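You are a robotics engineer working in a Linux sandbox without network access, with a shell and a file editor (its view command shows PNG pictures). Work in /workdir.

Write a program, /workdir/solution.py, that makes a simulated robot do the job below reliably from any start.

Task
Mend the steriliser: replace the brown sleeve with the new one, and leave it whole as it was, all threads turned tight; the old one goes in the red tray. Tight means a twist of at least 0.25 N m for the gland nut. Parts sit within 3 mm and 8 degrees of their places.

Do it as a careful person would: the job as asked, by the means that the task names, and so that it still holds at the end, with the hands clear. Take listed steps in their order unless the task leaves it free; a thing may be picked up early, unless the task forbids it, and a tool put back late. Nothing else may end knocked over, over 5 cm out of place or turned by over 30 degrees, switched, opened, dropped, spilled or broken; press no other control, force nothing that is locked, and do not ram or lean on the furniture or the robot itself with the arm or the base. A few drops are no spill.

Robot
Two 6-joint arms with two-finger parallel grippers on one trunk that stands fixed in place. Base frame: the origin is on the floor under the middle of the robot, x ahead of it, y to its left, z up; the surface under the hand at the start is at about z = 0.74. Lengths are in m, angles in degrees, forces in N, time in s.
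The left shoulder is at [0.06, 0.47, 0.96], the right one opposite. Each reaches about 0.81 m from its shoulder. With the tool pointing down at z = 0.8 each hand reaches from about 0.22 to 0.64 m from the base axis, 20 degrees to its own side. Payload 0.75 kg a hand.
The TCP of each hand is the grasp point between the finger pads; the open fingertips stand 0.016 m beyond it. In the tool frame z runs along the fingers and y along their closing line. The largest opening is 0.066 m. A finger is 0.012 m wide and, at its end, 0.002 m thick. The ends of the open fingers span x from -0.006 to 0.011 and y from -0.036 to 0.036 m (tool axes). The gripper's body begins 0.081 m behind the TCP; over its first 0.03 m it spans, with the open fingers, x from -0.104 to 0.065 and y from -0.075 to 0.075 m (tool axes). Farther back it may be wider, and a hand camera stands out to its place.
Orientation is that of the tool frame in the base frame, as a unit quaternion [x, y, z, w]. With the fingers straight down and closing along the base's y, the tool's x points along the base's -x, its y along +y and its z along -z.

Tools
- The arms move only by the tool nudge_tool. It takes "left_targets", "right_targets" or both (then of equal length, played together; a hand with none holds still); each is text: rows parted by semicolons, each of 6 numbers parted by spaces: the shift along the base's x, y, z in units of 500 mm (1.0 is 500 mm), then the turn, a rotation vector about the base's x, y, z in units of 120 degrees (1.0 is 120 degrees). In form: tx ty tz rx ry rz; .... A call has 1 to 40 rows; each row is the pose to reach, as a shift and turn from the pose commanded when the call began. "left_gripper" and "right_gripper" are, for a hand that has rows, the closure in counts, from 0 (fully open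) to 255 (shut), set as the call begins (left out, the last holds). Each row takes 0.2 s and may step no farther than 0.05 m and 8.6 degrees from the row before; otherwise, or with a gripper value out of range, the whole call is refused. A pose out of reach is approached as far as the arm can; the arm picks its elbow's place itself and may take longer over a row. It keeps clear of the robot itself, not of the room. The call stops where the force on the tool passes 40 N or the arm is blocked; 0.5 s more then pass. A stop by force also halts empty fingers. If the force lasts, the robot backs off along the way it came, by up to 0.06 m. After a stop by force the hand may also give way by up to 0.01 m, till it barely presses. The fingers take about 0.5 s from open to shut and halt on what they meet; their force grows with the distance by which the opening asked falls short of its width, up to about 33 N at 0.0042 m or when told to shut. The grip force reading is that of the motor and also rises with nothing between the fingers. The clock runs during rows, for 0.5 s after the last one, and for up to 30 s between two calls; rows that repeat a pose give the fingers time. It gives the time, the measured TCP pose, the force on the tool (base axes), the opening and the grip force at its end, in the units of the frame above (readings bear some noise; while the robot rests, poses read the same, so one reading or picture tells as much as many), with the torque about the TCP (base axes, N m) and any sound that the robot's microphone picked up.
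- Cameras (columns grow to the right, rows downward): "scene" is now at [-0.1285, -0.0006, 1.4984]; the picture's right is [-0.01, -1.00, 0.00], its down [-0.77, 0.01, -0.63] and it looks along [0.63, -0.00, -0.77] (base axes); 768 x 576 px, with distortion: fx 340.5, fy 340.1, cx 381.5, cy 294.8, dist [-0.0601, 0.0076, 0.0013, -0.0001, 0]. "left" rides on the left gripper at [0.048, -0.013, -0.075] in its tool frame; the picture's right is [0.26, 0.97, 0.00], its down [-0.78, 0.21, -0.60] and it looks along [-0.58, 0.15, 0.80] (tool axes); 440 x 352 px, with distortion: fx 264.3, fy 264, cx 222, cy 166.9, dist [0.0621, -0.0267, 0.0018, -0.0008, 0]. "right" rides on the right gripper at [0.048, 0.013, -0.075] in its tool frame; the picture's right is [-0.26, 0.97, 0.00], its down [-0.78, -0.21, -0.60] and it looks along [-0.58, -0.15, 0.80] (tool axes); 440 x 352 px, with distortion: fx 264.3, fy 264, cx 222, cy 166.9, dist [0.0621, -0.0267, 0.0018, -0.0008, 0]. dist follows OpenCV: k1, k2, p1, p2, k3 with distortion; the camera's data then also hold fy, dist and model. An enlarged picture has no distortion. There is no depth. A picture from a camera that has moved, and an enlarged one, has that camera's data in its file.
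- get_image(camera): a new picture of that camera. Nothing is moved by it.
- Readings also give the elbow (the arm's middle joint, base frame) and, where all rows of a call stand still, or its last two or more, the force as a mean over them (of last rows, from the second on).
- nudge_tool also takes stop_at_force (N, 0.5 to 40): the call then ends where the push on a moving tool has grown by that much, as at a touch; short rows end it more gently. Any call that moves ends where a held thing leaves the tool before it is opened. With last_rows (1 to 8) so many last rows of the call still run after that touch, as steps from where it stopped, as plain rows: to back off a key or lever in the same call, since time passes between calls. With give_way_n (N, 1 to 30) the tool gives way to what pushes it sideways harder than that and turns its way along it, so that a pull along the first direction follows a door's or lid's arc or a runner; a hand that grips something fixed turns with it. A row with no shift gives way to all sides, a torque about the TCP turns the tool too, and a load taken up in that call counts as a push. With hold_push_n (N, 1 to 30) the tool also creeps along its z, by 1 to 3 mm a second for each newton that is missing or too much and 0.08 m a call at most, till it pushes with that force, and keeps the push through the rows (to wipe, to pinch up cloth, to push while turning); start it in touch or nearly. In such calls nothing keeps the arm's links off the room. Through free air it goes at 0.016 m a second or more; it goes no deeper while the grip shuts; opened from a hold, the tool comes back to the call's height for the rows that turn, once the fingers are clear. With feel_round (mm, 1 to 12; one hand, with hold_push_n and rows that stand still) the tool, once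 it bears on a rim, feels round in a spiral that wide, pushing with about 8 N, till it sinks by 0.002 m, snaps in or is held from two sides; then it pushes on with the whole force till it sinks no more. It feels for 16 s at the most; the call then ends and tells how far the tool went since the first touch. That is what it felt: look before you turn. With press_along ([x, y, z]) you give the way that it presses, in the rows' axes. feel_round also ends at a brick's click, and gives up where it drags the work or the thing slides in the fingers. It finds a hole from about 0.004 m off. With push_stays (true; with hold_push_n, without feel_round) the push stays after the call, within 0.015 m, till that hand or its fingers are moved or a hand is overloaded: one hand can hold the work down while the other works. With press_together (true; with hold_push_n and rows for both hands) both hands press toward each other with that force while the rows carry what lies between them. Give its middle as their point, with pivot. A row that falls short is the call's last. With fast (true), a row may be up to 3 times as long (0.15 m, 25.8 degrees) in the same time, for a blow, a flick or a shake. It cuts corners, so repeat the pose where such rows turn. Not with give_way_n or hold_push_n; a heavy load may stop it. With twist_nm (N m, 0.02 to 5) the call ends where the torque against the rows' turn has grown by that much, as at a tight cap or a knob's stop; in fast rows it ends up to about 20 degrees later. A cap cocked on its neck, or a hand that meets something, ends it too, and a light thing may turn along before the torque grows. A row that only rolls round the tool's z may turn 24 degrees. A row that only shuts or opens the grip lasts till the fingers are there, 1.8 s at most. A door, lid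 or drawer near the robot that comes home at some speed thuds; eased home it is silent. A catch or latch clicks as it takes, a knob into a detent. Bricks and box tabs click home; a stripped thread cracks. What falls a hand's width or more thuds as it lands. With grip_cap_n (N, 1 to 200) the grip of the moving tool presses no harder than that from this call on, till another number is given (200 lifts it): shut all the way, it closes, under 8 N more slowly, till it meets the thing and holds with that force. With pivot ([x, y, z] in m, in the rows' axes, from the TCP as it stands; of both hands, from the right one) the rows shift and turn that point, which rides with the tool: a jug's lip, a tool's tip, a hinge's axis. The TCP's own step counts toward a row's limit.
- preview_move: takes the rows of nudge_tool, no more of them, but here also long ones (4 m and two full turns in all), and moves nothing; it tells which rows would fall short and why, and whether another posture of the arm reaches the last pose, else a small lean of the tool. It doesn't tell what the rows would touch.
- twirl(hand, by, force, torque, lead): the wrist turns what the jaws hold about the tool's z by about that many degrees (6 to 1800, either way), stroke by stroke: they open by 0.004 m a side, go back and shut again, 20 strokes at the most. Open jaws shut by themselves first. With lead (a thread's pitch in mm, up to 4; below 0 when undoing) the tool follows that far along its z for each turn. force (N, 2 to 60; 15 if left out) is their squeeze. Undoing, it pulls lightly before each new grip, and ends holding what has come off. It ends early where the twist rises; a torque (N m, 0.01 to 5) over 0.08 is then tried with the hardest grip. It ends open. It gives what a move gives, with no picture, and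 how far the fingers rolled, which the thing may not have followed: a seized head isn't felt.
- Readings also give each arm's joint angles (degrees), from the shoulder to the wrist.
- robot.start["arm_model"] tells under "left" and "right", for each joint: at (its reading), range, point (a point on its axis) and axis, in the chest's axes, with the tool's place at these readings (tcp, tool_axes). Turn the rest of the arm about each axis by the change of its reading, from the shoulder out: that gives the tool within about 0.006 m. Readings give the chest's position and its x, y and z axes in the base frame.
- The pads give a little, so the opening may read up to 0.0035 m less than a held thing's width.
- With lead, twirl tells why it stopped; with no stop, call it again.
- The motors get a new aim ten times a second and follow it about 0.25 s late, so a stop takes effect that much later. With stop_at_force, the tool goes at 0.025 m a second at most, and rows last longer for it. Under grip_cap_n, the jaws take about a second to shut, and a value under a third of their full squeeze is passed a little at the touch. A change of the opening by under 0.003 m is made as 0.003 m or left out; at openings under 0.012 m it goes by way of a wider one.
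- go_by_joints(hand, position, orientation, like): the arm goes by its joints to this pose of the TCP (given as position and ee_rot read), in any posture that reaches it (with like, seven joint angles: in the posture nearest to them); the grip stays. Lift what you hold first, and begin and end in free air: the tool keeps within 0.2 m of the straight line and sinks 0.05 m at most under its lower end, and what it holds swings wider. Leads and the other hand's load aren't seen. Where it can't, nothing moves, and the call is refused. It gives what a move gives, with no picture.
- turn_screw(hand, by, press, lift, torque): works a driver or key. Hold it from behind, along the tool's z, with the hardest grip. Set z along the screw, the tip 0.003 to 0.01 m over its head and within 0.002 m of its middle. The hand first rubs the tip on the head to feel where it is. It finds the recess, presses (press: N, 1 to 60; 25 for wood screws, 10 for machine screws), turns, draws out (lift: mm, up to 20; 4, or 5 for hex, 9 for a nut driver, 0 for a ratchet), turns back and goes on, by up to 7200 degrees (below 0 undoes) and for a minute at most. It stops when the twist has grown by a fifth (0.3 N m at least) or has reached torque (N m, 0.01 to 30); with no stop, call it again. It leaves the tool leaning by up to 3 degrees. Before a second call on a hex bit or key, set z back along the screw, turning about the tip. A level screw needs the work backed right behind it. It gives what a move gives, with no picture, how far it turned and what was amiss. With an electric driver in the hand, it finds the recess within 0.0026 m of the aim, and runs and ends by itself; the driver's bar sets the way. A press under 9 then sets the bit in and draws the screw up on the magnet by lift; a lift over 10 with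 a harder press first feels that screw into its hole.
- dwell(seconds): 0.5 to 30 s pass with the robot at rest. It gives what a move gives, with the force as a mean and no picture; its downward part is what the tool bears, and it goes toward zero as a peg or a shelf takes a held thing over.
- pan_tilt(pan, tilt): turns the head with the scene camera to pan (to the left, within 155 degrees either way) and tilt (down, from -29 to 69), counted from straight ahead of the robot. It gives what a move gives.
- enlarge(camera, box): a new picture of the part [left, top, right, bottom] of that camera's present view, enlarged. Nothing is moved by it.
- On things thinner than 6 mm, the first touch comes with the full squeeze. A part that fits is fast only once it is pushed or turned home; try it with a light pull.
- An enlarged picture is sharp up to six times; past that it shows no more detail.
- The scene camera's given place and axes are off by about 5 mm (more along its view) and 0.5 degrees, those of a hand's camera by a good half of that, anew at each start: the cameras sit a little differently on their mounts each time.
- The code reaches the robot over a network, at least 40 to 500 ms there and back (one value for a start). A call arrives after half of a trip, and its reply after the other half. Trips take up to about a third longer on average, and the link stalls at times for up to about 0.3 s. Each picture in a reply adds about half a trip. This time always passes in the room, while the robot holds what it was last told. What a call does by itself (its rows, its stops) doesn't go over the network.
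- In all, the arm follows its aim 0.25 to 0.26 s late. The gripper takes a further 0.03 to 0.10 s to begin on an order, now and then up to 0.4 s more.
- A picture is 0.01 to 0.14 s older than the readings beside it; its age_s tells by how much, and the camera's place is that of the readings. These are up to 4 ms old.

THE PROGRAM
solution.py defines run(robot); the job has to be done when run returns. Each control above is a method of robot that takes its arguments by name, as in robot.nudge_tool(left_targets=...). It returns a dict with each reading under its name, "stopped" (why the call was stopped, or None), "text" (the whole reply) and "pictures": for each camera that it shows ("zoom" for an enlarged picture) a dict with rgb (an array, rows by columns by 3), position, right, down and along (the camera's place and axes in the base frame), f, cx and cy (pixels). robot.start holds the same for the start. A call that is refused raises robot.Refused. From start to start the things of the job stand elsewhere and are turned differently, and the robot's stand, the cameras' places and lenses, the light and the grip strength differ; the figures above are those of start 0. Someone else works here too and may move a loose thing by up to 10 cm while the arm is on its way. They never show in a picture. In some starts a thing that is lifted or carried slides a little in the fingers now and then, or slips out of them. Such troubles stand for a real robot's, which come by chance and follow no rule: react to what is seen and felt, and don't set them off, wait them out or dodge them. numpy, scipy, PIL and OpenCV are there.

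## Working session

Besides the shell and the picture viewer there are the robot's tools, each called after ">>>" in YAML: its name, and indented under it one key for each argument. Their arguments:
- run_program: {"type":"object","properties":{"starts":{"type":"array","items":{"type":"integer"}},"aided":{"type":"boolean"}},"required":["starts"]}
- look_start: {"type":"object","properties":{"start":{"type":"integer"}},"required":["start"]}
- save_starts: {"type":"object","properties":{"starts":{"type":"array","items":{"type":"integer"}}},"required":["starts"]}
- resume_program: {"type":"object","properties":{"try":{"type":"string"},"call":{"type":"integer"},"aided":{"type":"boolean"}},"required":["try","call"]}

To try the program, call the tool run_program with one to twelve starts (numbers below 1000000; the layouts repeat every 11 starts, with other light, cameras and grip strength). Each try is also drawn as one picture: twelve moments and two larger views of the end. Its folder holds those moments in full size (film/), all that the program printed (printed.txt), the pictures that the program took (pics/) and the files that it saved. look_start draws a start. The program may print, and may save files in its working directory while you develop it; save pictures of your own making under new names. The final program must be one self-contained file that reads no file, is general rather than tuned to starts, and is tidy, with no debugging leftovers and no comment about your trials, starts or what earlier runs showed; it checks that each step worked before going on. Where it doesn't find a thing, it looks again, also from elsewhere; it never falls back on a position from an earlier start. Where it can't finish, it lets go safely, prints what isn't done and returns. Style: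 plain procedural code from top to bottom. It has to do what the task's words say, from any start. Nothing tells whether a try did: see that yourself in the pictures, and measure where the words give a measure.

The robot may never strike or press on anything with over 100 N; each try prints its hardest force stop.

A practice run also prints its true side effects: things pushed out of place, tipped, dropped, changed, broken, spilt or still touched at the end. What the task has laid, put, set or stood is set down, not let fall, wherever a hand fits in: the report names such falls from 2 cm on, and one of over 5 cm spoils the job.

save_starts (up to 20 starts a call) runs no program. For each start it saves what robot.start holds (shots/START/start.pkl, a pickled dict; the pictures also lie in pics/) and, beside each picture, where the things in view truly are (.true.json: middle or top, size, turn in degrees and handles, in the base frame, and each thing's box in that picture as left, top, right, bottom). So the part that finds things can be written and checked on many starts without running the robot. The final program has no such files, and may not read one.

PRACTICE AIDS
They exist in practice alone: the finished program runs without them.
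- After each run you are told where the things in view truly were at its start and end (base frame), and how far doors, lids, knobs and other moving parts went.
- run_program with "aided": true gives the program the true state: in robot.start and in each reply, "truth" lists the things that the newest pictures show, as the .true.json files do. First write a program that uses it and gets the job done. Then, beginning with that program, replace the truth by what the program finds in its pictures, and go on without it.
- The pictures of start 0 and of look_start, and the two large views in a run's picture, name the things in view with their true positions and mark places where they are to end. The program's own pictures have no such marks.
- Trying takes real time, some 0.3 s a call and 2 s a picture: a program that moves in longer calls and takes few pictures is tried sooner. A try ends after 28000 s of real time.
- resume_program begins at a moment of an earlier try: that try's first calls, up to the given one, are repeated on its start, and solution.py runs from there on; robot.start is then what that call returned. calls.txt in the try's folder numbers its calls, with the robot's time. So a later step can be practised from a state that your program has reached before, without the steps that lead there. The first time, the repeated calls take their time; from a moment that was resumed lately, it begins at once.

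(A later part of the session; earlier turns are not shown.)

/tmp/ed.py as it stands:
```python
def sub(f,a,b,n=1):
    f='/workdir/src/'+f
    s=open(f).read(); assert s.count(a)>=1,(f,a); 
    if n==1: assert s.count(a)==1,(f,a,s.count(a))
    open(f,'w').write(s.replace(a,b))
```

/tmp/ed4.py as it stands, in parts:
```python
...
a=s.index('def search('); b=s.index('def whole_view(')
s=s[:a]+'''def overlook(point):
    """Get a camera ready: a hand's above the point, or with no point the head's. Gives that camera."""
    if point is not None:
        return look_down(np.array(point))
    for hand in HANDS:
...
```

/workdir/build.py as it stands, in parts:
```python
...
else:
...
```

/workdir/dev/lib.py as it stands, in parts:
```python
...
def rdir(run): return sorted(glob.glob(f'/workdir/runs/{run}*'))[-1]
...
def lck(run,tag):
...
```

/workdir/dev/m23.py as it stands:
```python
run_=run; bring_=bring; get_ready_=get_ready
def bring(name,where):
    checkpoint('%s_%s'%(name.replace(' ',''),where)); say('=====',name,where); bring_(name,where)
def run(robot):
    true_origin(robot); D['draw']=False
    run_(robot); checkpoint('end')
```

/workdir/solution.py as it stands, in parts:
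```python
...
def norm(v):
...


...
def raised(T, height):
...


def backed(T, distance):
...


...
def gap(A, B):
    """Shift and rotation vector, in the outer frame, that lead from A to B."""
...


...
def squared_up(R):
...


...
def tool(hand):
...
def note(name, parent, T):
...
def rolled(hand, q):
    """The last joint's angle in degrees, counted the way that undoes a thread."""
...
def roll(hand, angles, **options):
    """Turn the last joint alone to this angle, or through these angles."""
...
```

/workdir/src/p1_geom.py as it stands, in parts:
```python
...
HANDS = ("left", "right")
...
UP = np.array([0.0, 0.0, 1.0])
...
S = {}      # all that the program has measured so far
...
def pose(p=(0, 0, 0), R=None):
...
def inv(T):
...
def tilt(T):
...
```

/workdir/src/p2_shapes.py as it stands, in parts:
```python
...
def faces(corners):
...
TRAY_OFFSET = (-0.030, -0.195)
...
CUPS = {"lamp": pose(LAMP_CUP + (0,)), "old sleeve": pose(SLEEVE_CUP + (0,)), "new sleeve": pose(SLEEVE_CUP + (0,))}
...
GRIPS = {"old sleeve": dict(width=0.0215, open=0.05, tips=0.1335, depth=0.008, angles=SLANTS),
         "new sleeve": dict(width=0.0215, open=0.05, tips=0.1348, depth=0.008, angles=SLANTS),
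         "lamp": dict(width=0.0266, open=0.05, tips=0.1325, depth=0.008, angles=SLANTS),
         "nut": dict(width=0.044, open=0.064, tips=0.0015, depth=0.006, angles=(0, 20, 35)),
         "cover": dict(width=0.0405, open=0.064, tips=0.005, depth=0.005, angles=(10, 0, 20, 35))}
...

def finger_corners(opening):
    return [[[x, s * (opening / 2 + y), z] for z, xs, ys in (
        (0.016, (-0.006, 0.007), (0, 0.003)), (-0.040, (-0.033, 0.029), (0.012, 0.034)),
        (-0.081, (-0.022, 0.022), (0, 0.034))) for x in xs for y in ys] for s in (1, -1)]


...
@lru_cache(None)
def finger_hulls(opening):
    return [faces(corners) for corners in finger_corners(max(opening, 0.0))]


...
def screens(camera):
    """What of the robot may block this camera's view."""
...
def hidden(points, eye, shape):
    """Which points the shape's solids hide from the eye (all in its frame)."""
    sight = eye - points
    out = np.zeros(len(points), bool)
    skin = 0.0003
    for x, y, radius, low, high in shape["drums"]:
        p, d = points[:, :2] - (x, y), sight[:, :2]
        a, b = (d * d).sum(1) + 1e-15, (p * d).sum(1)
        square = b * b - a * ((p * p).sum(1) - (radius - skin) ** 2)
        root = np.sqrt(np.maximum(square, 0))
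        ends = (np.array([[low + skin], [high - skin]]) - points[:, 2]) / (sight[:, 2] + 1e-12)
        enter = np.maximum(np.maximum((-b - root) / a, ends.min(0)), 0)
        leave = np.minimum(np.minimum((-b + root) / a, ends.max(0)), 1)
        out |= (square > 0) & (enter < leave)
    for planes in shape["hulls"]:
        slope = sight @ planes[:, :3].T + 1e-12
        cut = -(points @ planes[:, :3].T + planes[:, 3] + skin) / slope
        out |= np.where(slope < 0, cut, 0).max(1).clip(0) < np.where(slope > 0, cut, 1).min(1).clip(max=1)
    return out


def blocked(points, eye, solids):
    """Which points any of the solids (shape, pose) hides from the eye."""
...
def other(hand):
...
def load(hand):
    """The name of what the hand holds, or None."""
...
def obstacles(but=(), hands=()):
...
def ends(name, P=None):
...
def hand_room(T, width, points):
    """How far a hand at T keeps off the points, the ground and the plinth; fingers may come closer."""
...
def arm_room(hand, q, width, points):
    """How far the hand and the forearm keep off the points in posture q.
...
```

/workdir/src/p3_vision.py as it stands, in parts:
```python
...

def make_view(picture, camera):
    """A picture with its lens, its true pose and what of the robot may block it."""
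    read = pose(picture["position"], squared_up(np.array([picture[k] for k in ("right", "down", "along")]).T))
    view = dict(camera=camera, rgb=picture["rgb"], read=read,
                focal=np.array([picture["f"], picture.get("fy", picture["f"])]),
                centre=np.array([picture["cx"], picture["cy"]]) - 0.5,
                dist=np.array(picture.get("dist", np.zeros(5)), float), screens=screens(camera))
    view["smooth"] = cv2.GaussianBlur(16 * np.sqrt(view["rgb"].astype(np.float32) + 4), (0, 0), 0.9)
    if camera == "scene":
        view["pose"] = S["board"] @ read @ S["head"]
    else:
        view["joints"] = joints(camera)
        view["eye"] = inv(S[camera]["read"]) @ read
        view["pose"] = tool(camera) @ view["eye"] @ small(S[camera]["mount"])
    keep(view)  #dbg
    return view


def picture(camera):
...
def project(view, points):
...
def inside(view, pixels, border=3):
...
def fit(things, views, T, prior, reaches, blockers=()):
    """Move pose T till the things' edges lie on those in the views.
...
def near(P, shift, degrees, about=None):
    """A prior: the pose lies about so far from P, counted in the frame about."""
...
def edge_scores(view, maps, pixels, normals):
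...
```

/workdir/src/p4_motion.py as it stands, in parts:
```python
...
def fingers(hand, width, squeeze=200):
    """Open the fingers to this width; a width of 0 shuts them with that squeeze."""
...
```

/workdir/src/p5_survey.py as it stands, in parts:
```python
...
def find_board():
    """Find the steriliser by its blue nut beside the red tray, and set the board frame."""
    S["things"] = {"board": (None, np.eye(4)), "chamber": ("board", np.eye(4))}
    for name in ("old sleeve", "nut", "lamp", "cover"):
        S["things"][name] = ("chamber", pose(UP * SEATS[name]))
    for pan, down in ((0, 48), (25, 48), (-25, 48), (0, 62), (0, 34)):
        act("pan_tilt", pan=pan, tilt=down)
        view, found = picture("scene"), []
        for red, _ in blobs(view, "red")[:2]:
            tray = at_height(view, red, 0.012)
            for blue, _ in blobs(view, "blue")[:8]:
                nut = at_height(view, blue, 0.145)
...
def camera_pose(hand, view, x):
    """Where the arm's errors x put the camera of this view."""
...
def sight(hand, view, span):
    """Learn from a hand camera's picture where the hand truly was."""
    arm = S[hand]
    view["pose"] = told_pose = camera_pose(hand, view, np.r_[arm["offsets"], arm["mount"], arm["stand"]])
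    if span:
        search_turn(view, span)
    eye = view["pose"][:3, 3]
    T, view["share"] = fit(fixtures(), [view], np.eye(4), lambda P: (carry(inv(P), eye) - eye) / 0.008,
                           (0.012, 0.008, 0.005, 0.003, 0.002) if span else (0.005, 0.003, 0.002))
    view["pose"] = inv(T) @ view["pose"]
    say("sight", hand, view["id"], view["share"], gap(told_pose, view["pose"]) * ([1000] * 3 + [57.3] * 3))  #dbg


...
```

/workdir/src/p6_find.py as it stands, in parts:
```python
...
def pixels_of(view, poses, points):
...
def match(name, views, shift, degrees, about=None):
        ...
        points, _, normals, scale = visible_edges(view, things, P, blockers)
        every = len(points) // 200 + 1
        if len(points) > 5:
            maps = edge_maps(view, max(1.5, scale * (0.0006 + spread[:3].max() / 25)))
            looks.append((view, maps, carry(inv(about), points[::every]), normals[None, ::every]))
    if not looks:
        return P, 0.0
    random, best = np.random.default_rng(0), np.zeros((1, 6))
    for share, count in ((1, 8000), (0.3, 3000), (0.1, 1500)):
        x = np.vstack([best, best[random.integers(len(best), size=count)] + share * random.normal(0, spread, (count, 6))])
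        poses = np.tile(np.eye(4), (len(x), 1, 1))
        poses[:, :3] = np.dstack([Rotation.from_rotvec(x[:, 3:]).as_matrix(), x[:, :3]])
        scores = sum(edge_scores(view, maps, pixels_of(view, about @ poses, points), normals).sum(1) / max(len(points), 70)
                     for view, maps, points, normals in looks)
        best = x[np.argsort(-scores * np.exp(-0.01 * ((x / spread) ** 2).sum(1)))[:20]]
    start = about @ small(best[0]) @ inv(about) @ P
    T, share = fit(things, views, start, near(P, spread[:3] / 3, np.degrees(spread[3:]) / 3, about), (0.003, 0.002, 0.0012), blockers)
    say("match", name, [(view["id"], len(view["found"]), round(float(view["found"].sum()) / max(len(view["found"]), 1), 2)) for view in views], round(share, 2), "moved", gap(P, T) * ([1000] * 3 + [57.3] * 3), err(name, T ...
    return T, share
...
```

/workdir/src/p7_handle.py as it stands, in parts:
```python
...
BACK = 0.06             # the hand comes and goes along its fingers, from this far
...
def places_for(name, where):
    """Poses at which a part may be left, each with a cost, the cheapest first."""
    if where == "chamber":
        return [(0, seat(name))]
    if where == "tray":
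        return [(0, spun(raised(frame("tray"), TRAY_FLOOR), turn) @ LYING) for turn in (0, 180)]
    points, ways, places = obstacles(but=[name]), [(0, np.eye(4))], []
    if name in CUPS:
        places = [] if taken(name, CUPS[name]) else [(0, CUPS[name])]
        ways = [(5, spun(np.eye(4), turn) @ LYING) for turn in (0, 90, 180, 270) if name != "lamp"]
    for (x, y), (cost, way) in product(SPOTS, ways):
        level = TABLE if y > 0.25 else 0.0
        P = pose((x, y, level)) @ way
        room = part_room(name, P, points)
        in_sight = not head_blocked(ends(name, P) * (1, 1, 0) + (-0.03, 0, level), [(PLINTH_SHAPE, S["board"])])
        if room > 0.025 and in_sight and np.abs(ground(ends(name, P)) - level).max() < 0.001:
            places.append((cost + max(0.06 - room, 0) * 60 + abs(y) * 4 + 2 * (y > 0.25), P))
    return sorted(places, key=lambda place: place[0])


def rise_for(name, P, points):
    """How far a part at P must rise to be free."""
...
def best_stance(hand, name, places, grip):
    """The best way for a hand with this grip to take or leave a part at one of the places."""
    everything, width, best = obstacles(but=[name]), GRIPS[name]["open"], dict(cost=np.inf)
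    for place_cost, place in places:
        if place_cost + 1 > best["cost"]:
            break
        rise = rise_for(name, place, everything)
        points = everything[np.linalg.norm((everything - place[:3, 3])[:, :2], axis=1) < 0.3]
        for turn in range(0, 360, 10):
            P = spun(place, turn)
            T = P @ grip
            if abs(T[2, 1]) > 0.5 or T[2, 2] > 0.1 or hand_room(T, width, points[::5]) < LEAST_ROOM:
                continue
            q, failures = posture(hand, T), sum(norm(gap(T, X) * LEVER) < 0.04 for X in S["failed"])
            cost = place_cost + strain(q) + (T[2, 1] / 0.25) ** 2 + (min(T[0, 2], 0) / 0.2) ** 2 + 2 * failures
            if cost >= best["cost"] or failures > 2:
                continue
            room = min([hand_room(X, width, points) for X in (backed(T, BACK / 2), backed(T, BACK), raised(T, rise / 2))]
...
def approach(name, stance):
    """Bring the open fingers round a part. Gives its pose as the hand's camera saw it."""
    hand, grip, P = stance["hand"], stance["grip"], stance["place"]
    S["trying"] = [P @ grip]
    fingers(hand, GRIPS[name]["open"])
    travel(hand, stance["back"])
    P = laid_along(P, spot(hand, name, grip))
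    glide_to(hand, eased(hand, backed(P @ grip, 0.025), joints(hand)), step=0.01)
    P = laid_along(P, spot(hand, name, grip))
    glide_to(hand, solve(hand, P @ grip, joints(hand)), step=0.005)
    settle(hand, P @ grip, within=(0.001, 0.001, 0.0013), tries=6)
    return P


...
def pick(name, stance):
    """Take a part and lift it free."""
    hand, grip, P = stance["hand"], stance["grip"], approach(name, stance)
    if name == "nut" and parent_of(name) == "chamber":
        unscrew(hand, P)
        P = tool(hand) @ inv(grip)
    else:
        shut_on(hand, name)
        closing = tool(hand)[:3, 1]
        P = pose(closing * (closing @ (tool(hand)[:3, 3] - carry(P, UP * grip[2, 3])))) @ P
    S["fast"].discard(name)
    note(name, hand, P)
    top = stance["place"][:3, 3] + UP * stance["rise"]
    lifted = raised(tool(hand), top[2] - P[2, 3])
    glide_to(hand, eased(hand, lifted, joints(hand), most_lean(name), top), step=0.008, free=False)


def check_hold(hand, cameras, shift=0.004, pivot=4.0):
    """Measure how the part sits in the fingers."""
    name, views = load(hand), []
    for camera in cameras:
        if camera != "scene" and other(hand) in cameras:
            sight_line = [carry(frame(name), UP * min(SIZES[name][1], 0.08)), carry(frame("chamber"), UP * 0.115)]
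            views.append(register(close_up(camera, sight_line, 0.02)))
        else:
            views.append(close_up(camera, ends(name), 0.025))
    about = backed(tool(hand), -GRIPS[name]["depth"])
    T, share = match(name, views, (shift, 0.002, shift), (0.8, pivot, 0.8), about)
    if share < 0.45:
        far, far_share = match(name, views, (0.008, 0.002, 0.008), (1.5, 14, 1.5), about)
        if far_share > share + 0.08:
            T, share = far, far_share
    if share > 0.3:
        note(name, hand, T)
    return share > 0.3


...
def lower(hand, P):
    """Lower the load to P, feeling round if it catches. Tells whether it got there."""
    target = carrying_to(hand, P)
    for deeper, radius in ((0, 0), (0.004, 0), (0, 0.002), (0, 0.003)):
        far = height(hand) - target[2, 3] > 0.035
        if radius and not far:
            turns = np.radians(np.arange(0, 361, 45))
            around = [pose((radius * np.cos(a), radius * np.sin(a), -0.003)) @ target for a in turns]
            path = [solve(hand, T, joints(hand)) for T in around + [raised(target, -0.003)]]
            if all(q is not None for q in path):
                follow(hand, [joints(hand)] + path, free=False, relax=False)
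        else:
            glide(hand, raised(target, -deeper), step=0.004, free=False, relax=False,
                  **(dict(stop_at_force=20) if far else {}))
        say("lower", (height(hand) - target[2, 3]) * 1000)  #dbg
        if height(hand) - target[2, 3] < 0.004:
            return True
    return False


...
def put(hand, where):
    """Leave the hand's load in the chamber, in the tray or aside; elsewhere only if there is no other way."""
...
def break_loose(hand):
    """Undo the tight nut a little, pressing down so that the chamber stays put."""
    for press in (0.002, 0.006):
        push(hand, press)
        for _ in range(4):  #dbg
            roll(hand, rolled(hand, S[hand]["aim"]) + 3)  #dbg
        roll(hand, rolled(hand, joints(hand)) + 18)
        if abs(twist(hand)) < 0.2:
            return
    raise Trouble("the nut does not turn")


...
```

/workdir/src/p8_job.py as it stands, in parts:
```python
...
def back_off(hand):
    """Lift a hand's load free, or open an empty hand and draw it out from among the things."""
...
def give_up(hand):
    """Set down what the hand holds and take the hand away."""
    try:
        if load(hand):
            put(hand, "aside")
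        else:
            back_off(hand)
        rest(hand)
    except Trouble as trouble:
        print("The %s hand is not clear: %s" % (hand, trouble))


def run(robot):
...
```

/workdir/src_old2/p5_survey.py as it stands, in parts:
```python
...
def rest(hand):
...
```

```bash
cd /workdir && cat > /tmp/e4.py <<'E'
exec(open('/tmp/ed.py').read())
sub('p7_handle.py','''        rise = rise_for(name, place, everything)
        points =''','''        rise = rise_for(name, place, everything)
        if name in CUPS and tilt(place) < 45 and grip[2, 3] < min(rise, 0.125):
            continue
        points =''')
sub('p7_handle.py','''    S["trying"] = [P @ grip]
    fingers(hand, GRIPS[name]["open"])
''','''    S["trying"] = [P @ grip]
    rest(other(hand))
    fingers(hand, GRIPS[name]["open"])
''')
sub('p7_handle.py','((0, 0), (0.004, 0), (0, 0.002), (0, 0.003))','((0, 0), (0.004, 0), (0, 0.002), (0.009, 0), (0, 0.003))')
sub('p7_handle.py','''    points, ways, places = obstacles(but=[name]), [(0, np.eye(4))], []
''','''    points, ways, places = obstacles(but=[name]), [(0, np.eye(4)), (30, pose(UP * 0.012))], []
''')
sub('p8_job.py','''    try:
        if load(hand):
            put(hand, "aside")
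        else:
            back_off(hand)
        rest(hand)
    except Trouble as trouble:
        print("The %s hand is not clear: %s" % (hand, trouble))
''','''    S["failed"] = []
    for _ in range(3):
        try:
            back_off(hand)
            if load(hand):
                put(hand, "aside")
            rest(hand)
            return
        except Trouble as trouble:
            print("The %s hand is not clear yet: %s" % (hand, trouble))
''')
sub('p5_survey.py','''    S["things"] = {"board": (None, np.eye(4)), "chamber": ("board", np.eye(4))}
''','''    S["things"] = {"board": (None, np.eye(4)), "chamber": ("board", np.eye(4)),
                   "tray": ("board", pose(TRAY_OFFSET + (0,)))}
''')
E
python3 /tmp/e4.py && ls runs/037_start62/ck_t* | tr '\n' ' ' && cat > dev/t28.py <<'E'
exec(open('/workdir/dev/lib.py').read())
import glob,os,time
def say(*a): pass
for f in sorted(glob.glob(rdir('037_start62')+'/ck_t*.pkl'),key=lambda f:int(f.split('_t')[-1][:-4])):
    tag=os.path.basename(f)[3:-4]; lck('037_start62',tag); S['failed']=[]
    for h in HANDS:
        name=load(h)
        if name:
            g=inv(S['things'][name][1]); t=time.time()
            print(tag,name,(g[:3,3]*1000).round(),g[:3,2],*[(w,round(float((e:=best_stance(h,name,places_for(name,w),g))['cost']),1),e.get('place',np.eye(4))[:3,3]) for w in ('chamber','aside')],round(time.time()-t,1))
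E
python3 dev/t28.py
```

```text
runs/037_start62/ck_t268.pkl runs/037_start62/ck_t303.pkl runs/037_start62/ck_t373.pkl runs/037_start62/ck_t460.pkl runs/037_start62/ck_t544.pkl runs/037_start62/ck_t601.pkl runs/037_start62/ck_t647.pkl runs/037_start62/ck_t692.pkl runs/037_start62/ck_t701.pkl runs/037_start62/ck_t752.pkl runs/037_start62/ck_t765.pkl runs/037_start62/ck_t823.pkl runs/037_start62/ck_t943.pkl t303 new sleeve [-10.  -2.  61.] [ 0.97 -0.01 -0.26] ('chamber', inf, array([0., 0., 0.])) ('aside', 9.5, array([-0.09,  0.3 ,  0.  ])) 0.1
t373 new sleeve [-6.  0. 61.] [ 1.   -0.01 -0.09] ('chamber', inf, array([0., 0., 0.])) ('aside', 8.3, array([-0.09,  0.3 ,  0.  ])) 0.0
t544 nut [ 1.  0. 15.] [ 0.04 -0.03 -1.  ] ('chamber', 0.5, array([ 0.03, -0.01,  0.14])) ('aside', 1.7, array([-0.1 ,  0.06,  0.  ])) 0.9
t601 nut [ 3. -2.  1.] [ 0.13 -0.04 -0.99] ('chamber', 1.7, array([ 0.03, -0.01,  0.14])) ('aside', 33.5, array([-0.1 ,  0.06,  0.01])) 1.4
t647 nut [ 9. -2. -9.] [ 0.31 -0.07 -0.95] ('chamber', 1.9, array([ 0.03, -0.01,  0.14])) ('aside', inf, array([0., 0., 0.])) 0.5
t692 nut [ 26.  -6. -15.] [ 0.69 -0.04 -0.72] ('chamber', inf, array([0., 0., 0.])) ('aside', inf, array([0., 0., 0.])) 0.4
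t701 nut [ 26.  -6. -15.] [ 0.69 -0.04 -0.72] ('chamber', inf, array([0., 0., 0.])) ('aside', inf, array([0., 0., 0.])) 0.4
t752 nut [  0.  -8. -10.] [ 0.76 -0.02 -0.64] ('chamber', 8.6, array([ 0.03, -0.01,  0.14])) ('aside', inf, array([0., 0., 0.])) 0.5
t765 nut [  1.  -8. -11.] [ 0.76 -0.02 -0.65] ('chamber', 8.6, array([ 0.03, -0.01,  0.14])) ('aside', inf, array([0., 0., 0.])) 0.5
t823 nut [ 10.  -8. -14.] [ 0.73 -0.01 -0.69] ('chamber', 8.8, array([-0.01,  0.06,  0.14])) ('aside', inf, array([0., 0., 0.])) 0.5
t943 nut [  4. -14. -17.] [ 0.74  0.01 -0.68] ('chamber', inf, array([0., 0., 0.])) ('aside', inf, array([0., 0., 0.])) 0.4
```

```bash
cd /workdir && cat > /tmp/e5.py <<'E'
exec(open('/tmp/ed.py').read())
sub('p7_handle.py','''    note(name, hand, P)
    top = stance''','''    note(name, hand, P)
    S["grip"] = grip
    top = stance''')
sub('p7_handle.py','''    """Measure how the part sits in the fingers."""''','''    """Measure how the part sits in the fingers, where it may have slid a little. Tells whether it was seen."""''')
sub('p7_handle.py','''    if share > 0.3:
        note(name, hand, T)
    return share > 0.3
''','''    slide = gap(S["grip"], inv(T) @ tool(hand))
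    seen = share > 0.3 and norm(slide[:3]) < 0.016 and norm(slide[3:]) < np.radians(25)
    say("slide", slide * ([1000] * 3 + [57.3] * 3), seen)  #dbg
    if seen:
        note(name, hand, T)
    return seen
''')
sub('p7_handle.py','''        for _ in range(4):  #dbg
            roll(hand, rolled(hand, S[hand]["aim"]) + 3)  #dbg
''','')
E
python3 /tmp/e5.py && python3 build.py final && wc solution.py && awk 'length>120{print FILENAME": "FNR": "length}' solution.py; python3 - <<'E'
import ast,re,collections
s=open('/workdir/solution.py').read(); t=ast.parse(s)
defs=[n.name for n in t.body if isinstance(n,(ast.FunctionDef,ast.ClassDef))]
for n in t.body:
    if isinstance(n,ast.Assign):
        for x in n.targets: defs+=[e.id for e in ast.walk(x) if isinstance(e,ast.Name)]
used=collections.Counter(n.id for n in ast.walk(t) if isinstance(n,ast.Name) and isinstance(n.ctx,ast.Load))
print('unused',[d for d in defs if not used[d]])
import builtins
print('undefined',{u for u in used if u not in defs and not hasattr(builtins,u)}-{n.id for n in ast.walk(t) if isinstance(n,ast.Name) and isinstance(n.ctx,ast.Store)}-{a.arg for a in ast.walk(t) if isinstance(a,ast.arg)}-{n.name for n in ast.walk(t) if isinstance(n,ast.FunctionDef)})
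for f in ast.walk(t):
    if isinstance(f,ast.FunctionDef):
        st={n.id for n in ast.walk(f) if isinstance(n,ast.Name) and isinstance(n.ctx,ast.Store)}|{a.arg for a in f.args.args}
        ld={n.id for n in ast.walk(f) if isinstance(n,ast.Name) and isinstance(n.ctx,ast.Load)}
        if st-ld-{'_'}: print(f.name,st-ld-{'_'})
        sh=st&set(defs)
        if sh: print('  shadows',f.name,sh)
E
```

```text
 1879 10294 81098 solution.py
solution.py: 634: 122
solution.py: 1223: 122
solution.py: 1226: 123
solution.py: 1230: 134
solution.py: 1457: 121
unused ['run']
undefined {'Rotation', 'lru_cache', 'ConvexHull', 'refusal', 'least_squares', 'product', 'cv2', 'np', 'trouble'}
  shadows raised {'height'}
  shadows pointing {'roll'}
  shadows finger_corners {'opening'}
  shadows finger_hulls {'opening'}
  shadows hidden {'sight', 'ends'}
  shadows circle_points {'height'}
  shadows edges {'height'}
  shadows ground {'height'}
  shadows make_view {'picture'}
  shadows at_height {'height'}
  shadows search_turn {'roll'}
sight {'told_pose'}
  shadows survey {'height', 'roll'}
```

```bash
cd /workdir && for n in 634 1223 1226 1230 1457; do sed -n ${n}p solution.py; done; grep -n "\bheight(\|\broll(\|\bsight(" src/p*.py | cut -c1-150
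```

```text
        seen = inside(view, project(view, p)) & ~blocked(p, eye, things[:i] + things[i + 1:] + blockers + view["screens"])
        x = np.vstack([best, best[random.integers(len(best), size=count)] + share * random.normal(0, spread, (count, 6))])
        scores = sum(edge_scores(view, maps, pixels_of(view, about @ poses, points), normals).sum(1) / max(len(points), 70)
    T, share = fit(things, views, start, near(P, spread[:3] / 3, np.degrees(spread[3:]) / 3, about), (0.003, 0.002, 0.0012), blockers)
            room = min([hand_room(X, width, points) for X in (backed(T, BACK / 2), backed(T, BACK), raised(T, rise / 2))]
src/p4_motion.py:146:def roll(hand, angles, **options):
src/p5_survey.py:97:def sight(hand, view, span):
src/p5_survey.py:145:                sight(hand, views[-1], 4.5 if known else 9)
src/p5_survey.py:151:        sight(hand, view, 0)
src/p7_handle.py:95:def height(hand):
src/p7_handle.py:223:        far = height(hand) - target[2, 3] > 0.035
src/p7_handle.py:233:        say("lower", (height(hand) - target[2, 3]) * 1000)  #dbg
src/p7_handle.py:234:        if height(hand) - target[2, 3] < 0.004:
src/p7_handle.py:314:    roll(hand, angle)
src/p7_handle.py:323:        roll(hand, rolled(hand, joints(hand)) + 18)
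src/p7_handle.py:338:        roll(hand, STROKE)
src/p7_handle.py:342:            before = height(hand)
src/p7_handle.py:344:            say("pull", (height(hand) - before) * 1000, force(hand))  #dbg
src/p7_handle.py:345:            if height(hand) - before + 0.00035 * force(hand)[2] > 0:
src/p7_handle.py:359:        snug = roll(hand, np.linspace(STROKE, -STROKE, 37)[1:], twist_nm=0.12)["stopped"]
src/p7_handle.py:364:                roll(hand, rolled(hand, S[hand]["aim"]) - 3)
src/p8_job.py:32:    elif not name and height(hand) < 0.25:
```

```bash
cd /workdir && sed -i -E 's/\bheight\(hand\)/hand_height(hand)/g; s/\broll\(hand,/turn_wrist(hand,/g; s/\bsight\(hand,/take_sighting(hand,/g' src/p[4578]*.py && cat > /tmp/e6.py <<'E'
exec(open('/tmp/ed.py').read())
sub('p3_vision.py','''        seen = inside(view, project(view, p)) & ~blocked(p, eye, things[:i] + things[i + 1:] + blockers + view["screens"])
''','''        others = things[:i] + things[i + 1:] + blockers + view["screens"]
        seen = inside(view, project(view, p)) & ~blocked(p, eye, others)
''')
sub('p3_vision.py','''def make_view(picture, camera):
    """A picture with its lens, its true pose and what of the robot may block it."""
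    read = pose(picture["position"], squared_up(np.array([picture[k] for k in ("right", "down", "along")]).T))
    view = dict(camera=camera, rgb=picture["rgb"], read=read,
                focal=np.array([picture["f"], picture.get("fy", picture["f"])]),
                centre=np.array([picture["cx"], picture["cy"]]) - 0.5,
                dist=np.array(picture.get("dist", np.zeros(5)), float), screens=screens(camera))
''','''def make_view(shot, camera):
    """A picture with its lens, its true pose and what of the robot may block it."""
    read = pose(shot["position"], squared_up(np.array([shot[k] for k in ("right", "down", "along")]).T))
    view = dict(camera=camera, rgb=shot["rgb"], read=read,
                focal=np.array([shot["f"], shot.get("fy", shot["f"])]),
                centre=np.array([shot["cx"], shot["cy"]]) - 0.5,
                dist=np.array(shot.get("dist", np.zeros(5)), float), screens=screens(camera))
''')
sub('p6_find.py','''    for share, count in ((1, 8000), (0.3, 3000), (0.1, 1500)):
        x = np.vstack([best, best[random.integers(len(best), size=count)] + share * random.normal(0, spread, (count, 6))])
''','''    for width, count in ((1, 8000), (0.3, 3000), (0.1, 1500)):
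        x = best[random.integers(len(best), size=count)] + width * random.normal(0, spread, (count, 6))
        x = np.vstack([best, x])
''')
sub('p6_find.py','''        scores = sum(edge_scores(view, maps, pixels_of(view, about @ poses, points), normals).sum(1) / max(len(points), 70)
                     for view, maps, points, normals in looks)
''','''        scores = sum(edge_scores(view, maps, pixels_of(view, about @ poses, points), normals).sum(1)
                     / max(len(points), 70) for view, maps, points, normals in looks)
''')
sub('p6_find.py','''    T, share = fit(things, views, start, near(P, spread[:3] / 3, np.degrees(spread[3:]) / 3, about), (0.003, 0.002, 0.0012), blockers)
''','''    prior = near(P, spread[:3] / 3, np.degrees(spread[3:]) / 3, about)
    T, share = fit(things, views, start, prior, (0.003, 0.002, 0.0012), blockers)
''')
sub('p7_handle.py','''            room = min([hand_room(X, width, points) for X in (backed(T, BACK / 2), backed(T, BACK), raised(T, rise / 2))]
                       + [arm_room(hand, q, width, everything)])
''','''            passing = (backed(T, BACK / 2), backed(T, BACK), raised(T, rise / 2))
            room = min(arm_room(hand, q, width, everything), *(hand_room(X, width, points) for X in passing))
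''')
sub('p5_survey.py','''    view["pose"] = told_pose = camera_pose(hand, view, np.r_[arm["offsets"], arm["mount"], arm["stand"]])
''','''    view["pose"] = camera_pose(hand, view, np.r_[arm["offsets"], arm["mount"], arm["stand"]])
    told_pose = view["pose"]  #dbg
''')
sub('p2_shapes.py','''def finger_corners(opening):
    return [[[x, s * (opening / 2 + y), z]''','''def finger_corners(width):
    return [[[x, s * (width / 2 + y), z]''')
sub('p2_shapes.py','''def finger_hulls(opening):
    return [faces(corners) for corners in finger_corners(max(opening, 0.0))]''','''def finger_hulls(width):
    return [faces(corners) for corners in finger_corners(max(width, 0.0))]''')
sub('p2_shapes.py','''        ends = (np.array([[low + skin], [high - skin]]) - points[:, 2]) / (sight[:, 2] + 1e-12)
        enter = np.maximum(np.maximum((-b - root) / a, ends.min(0)), 0)
        leave = np.minimum(np.minimum((-b + root) / a, ends.max(0)), 1)
''','''        caps = (np.array([[low + skin], [high - skin]]) - points[:, 2]) / (sight[:, 2] + 1e-12)
        enter = np.maximum(np.maximum((-b - root) / a, caps.min(0)), 0)
        leave = np.minimum(np.minimum((-b + root) / a, caps.max(0)), 1)
''')
E
python3 /tmp/e6.py && python3 build.py final && awk 'length>120{print FILENAME": "FNR": "length}' solution.py; grep -n "say(\|dbg\|checkpoint\|D\[" solution.py; python3 -c "import solution" && python3 build.py dev/m23.py && sed -i "s/checkpoint('%s_%s'%(name.replace(' ',''),where))/checkpoint('%s_%s_%d'%(name.replace(' ',''),where,D['calls']))/" dev/m23.py && python3 build.py dev/m23.py && cp -r src bak/src_038
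```

```text
(no output)
```

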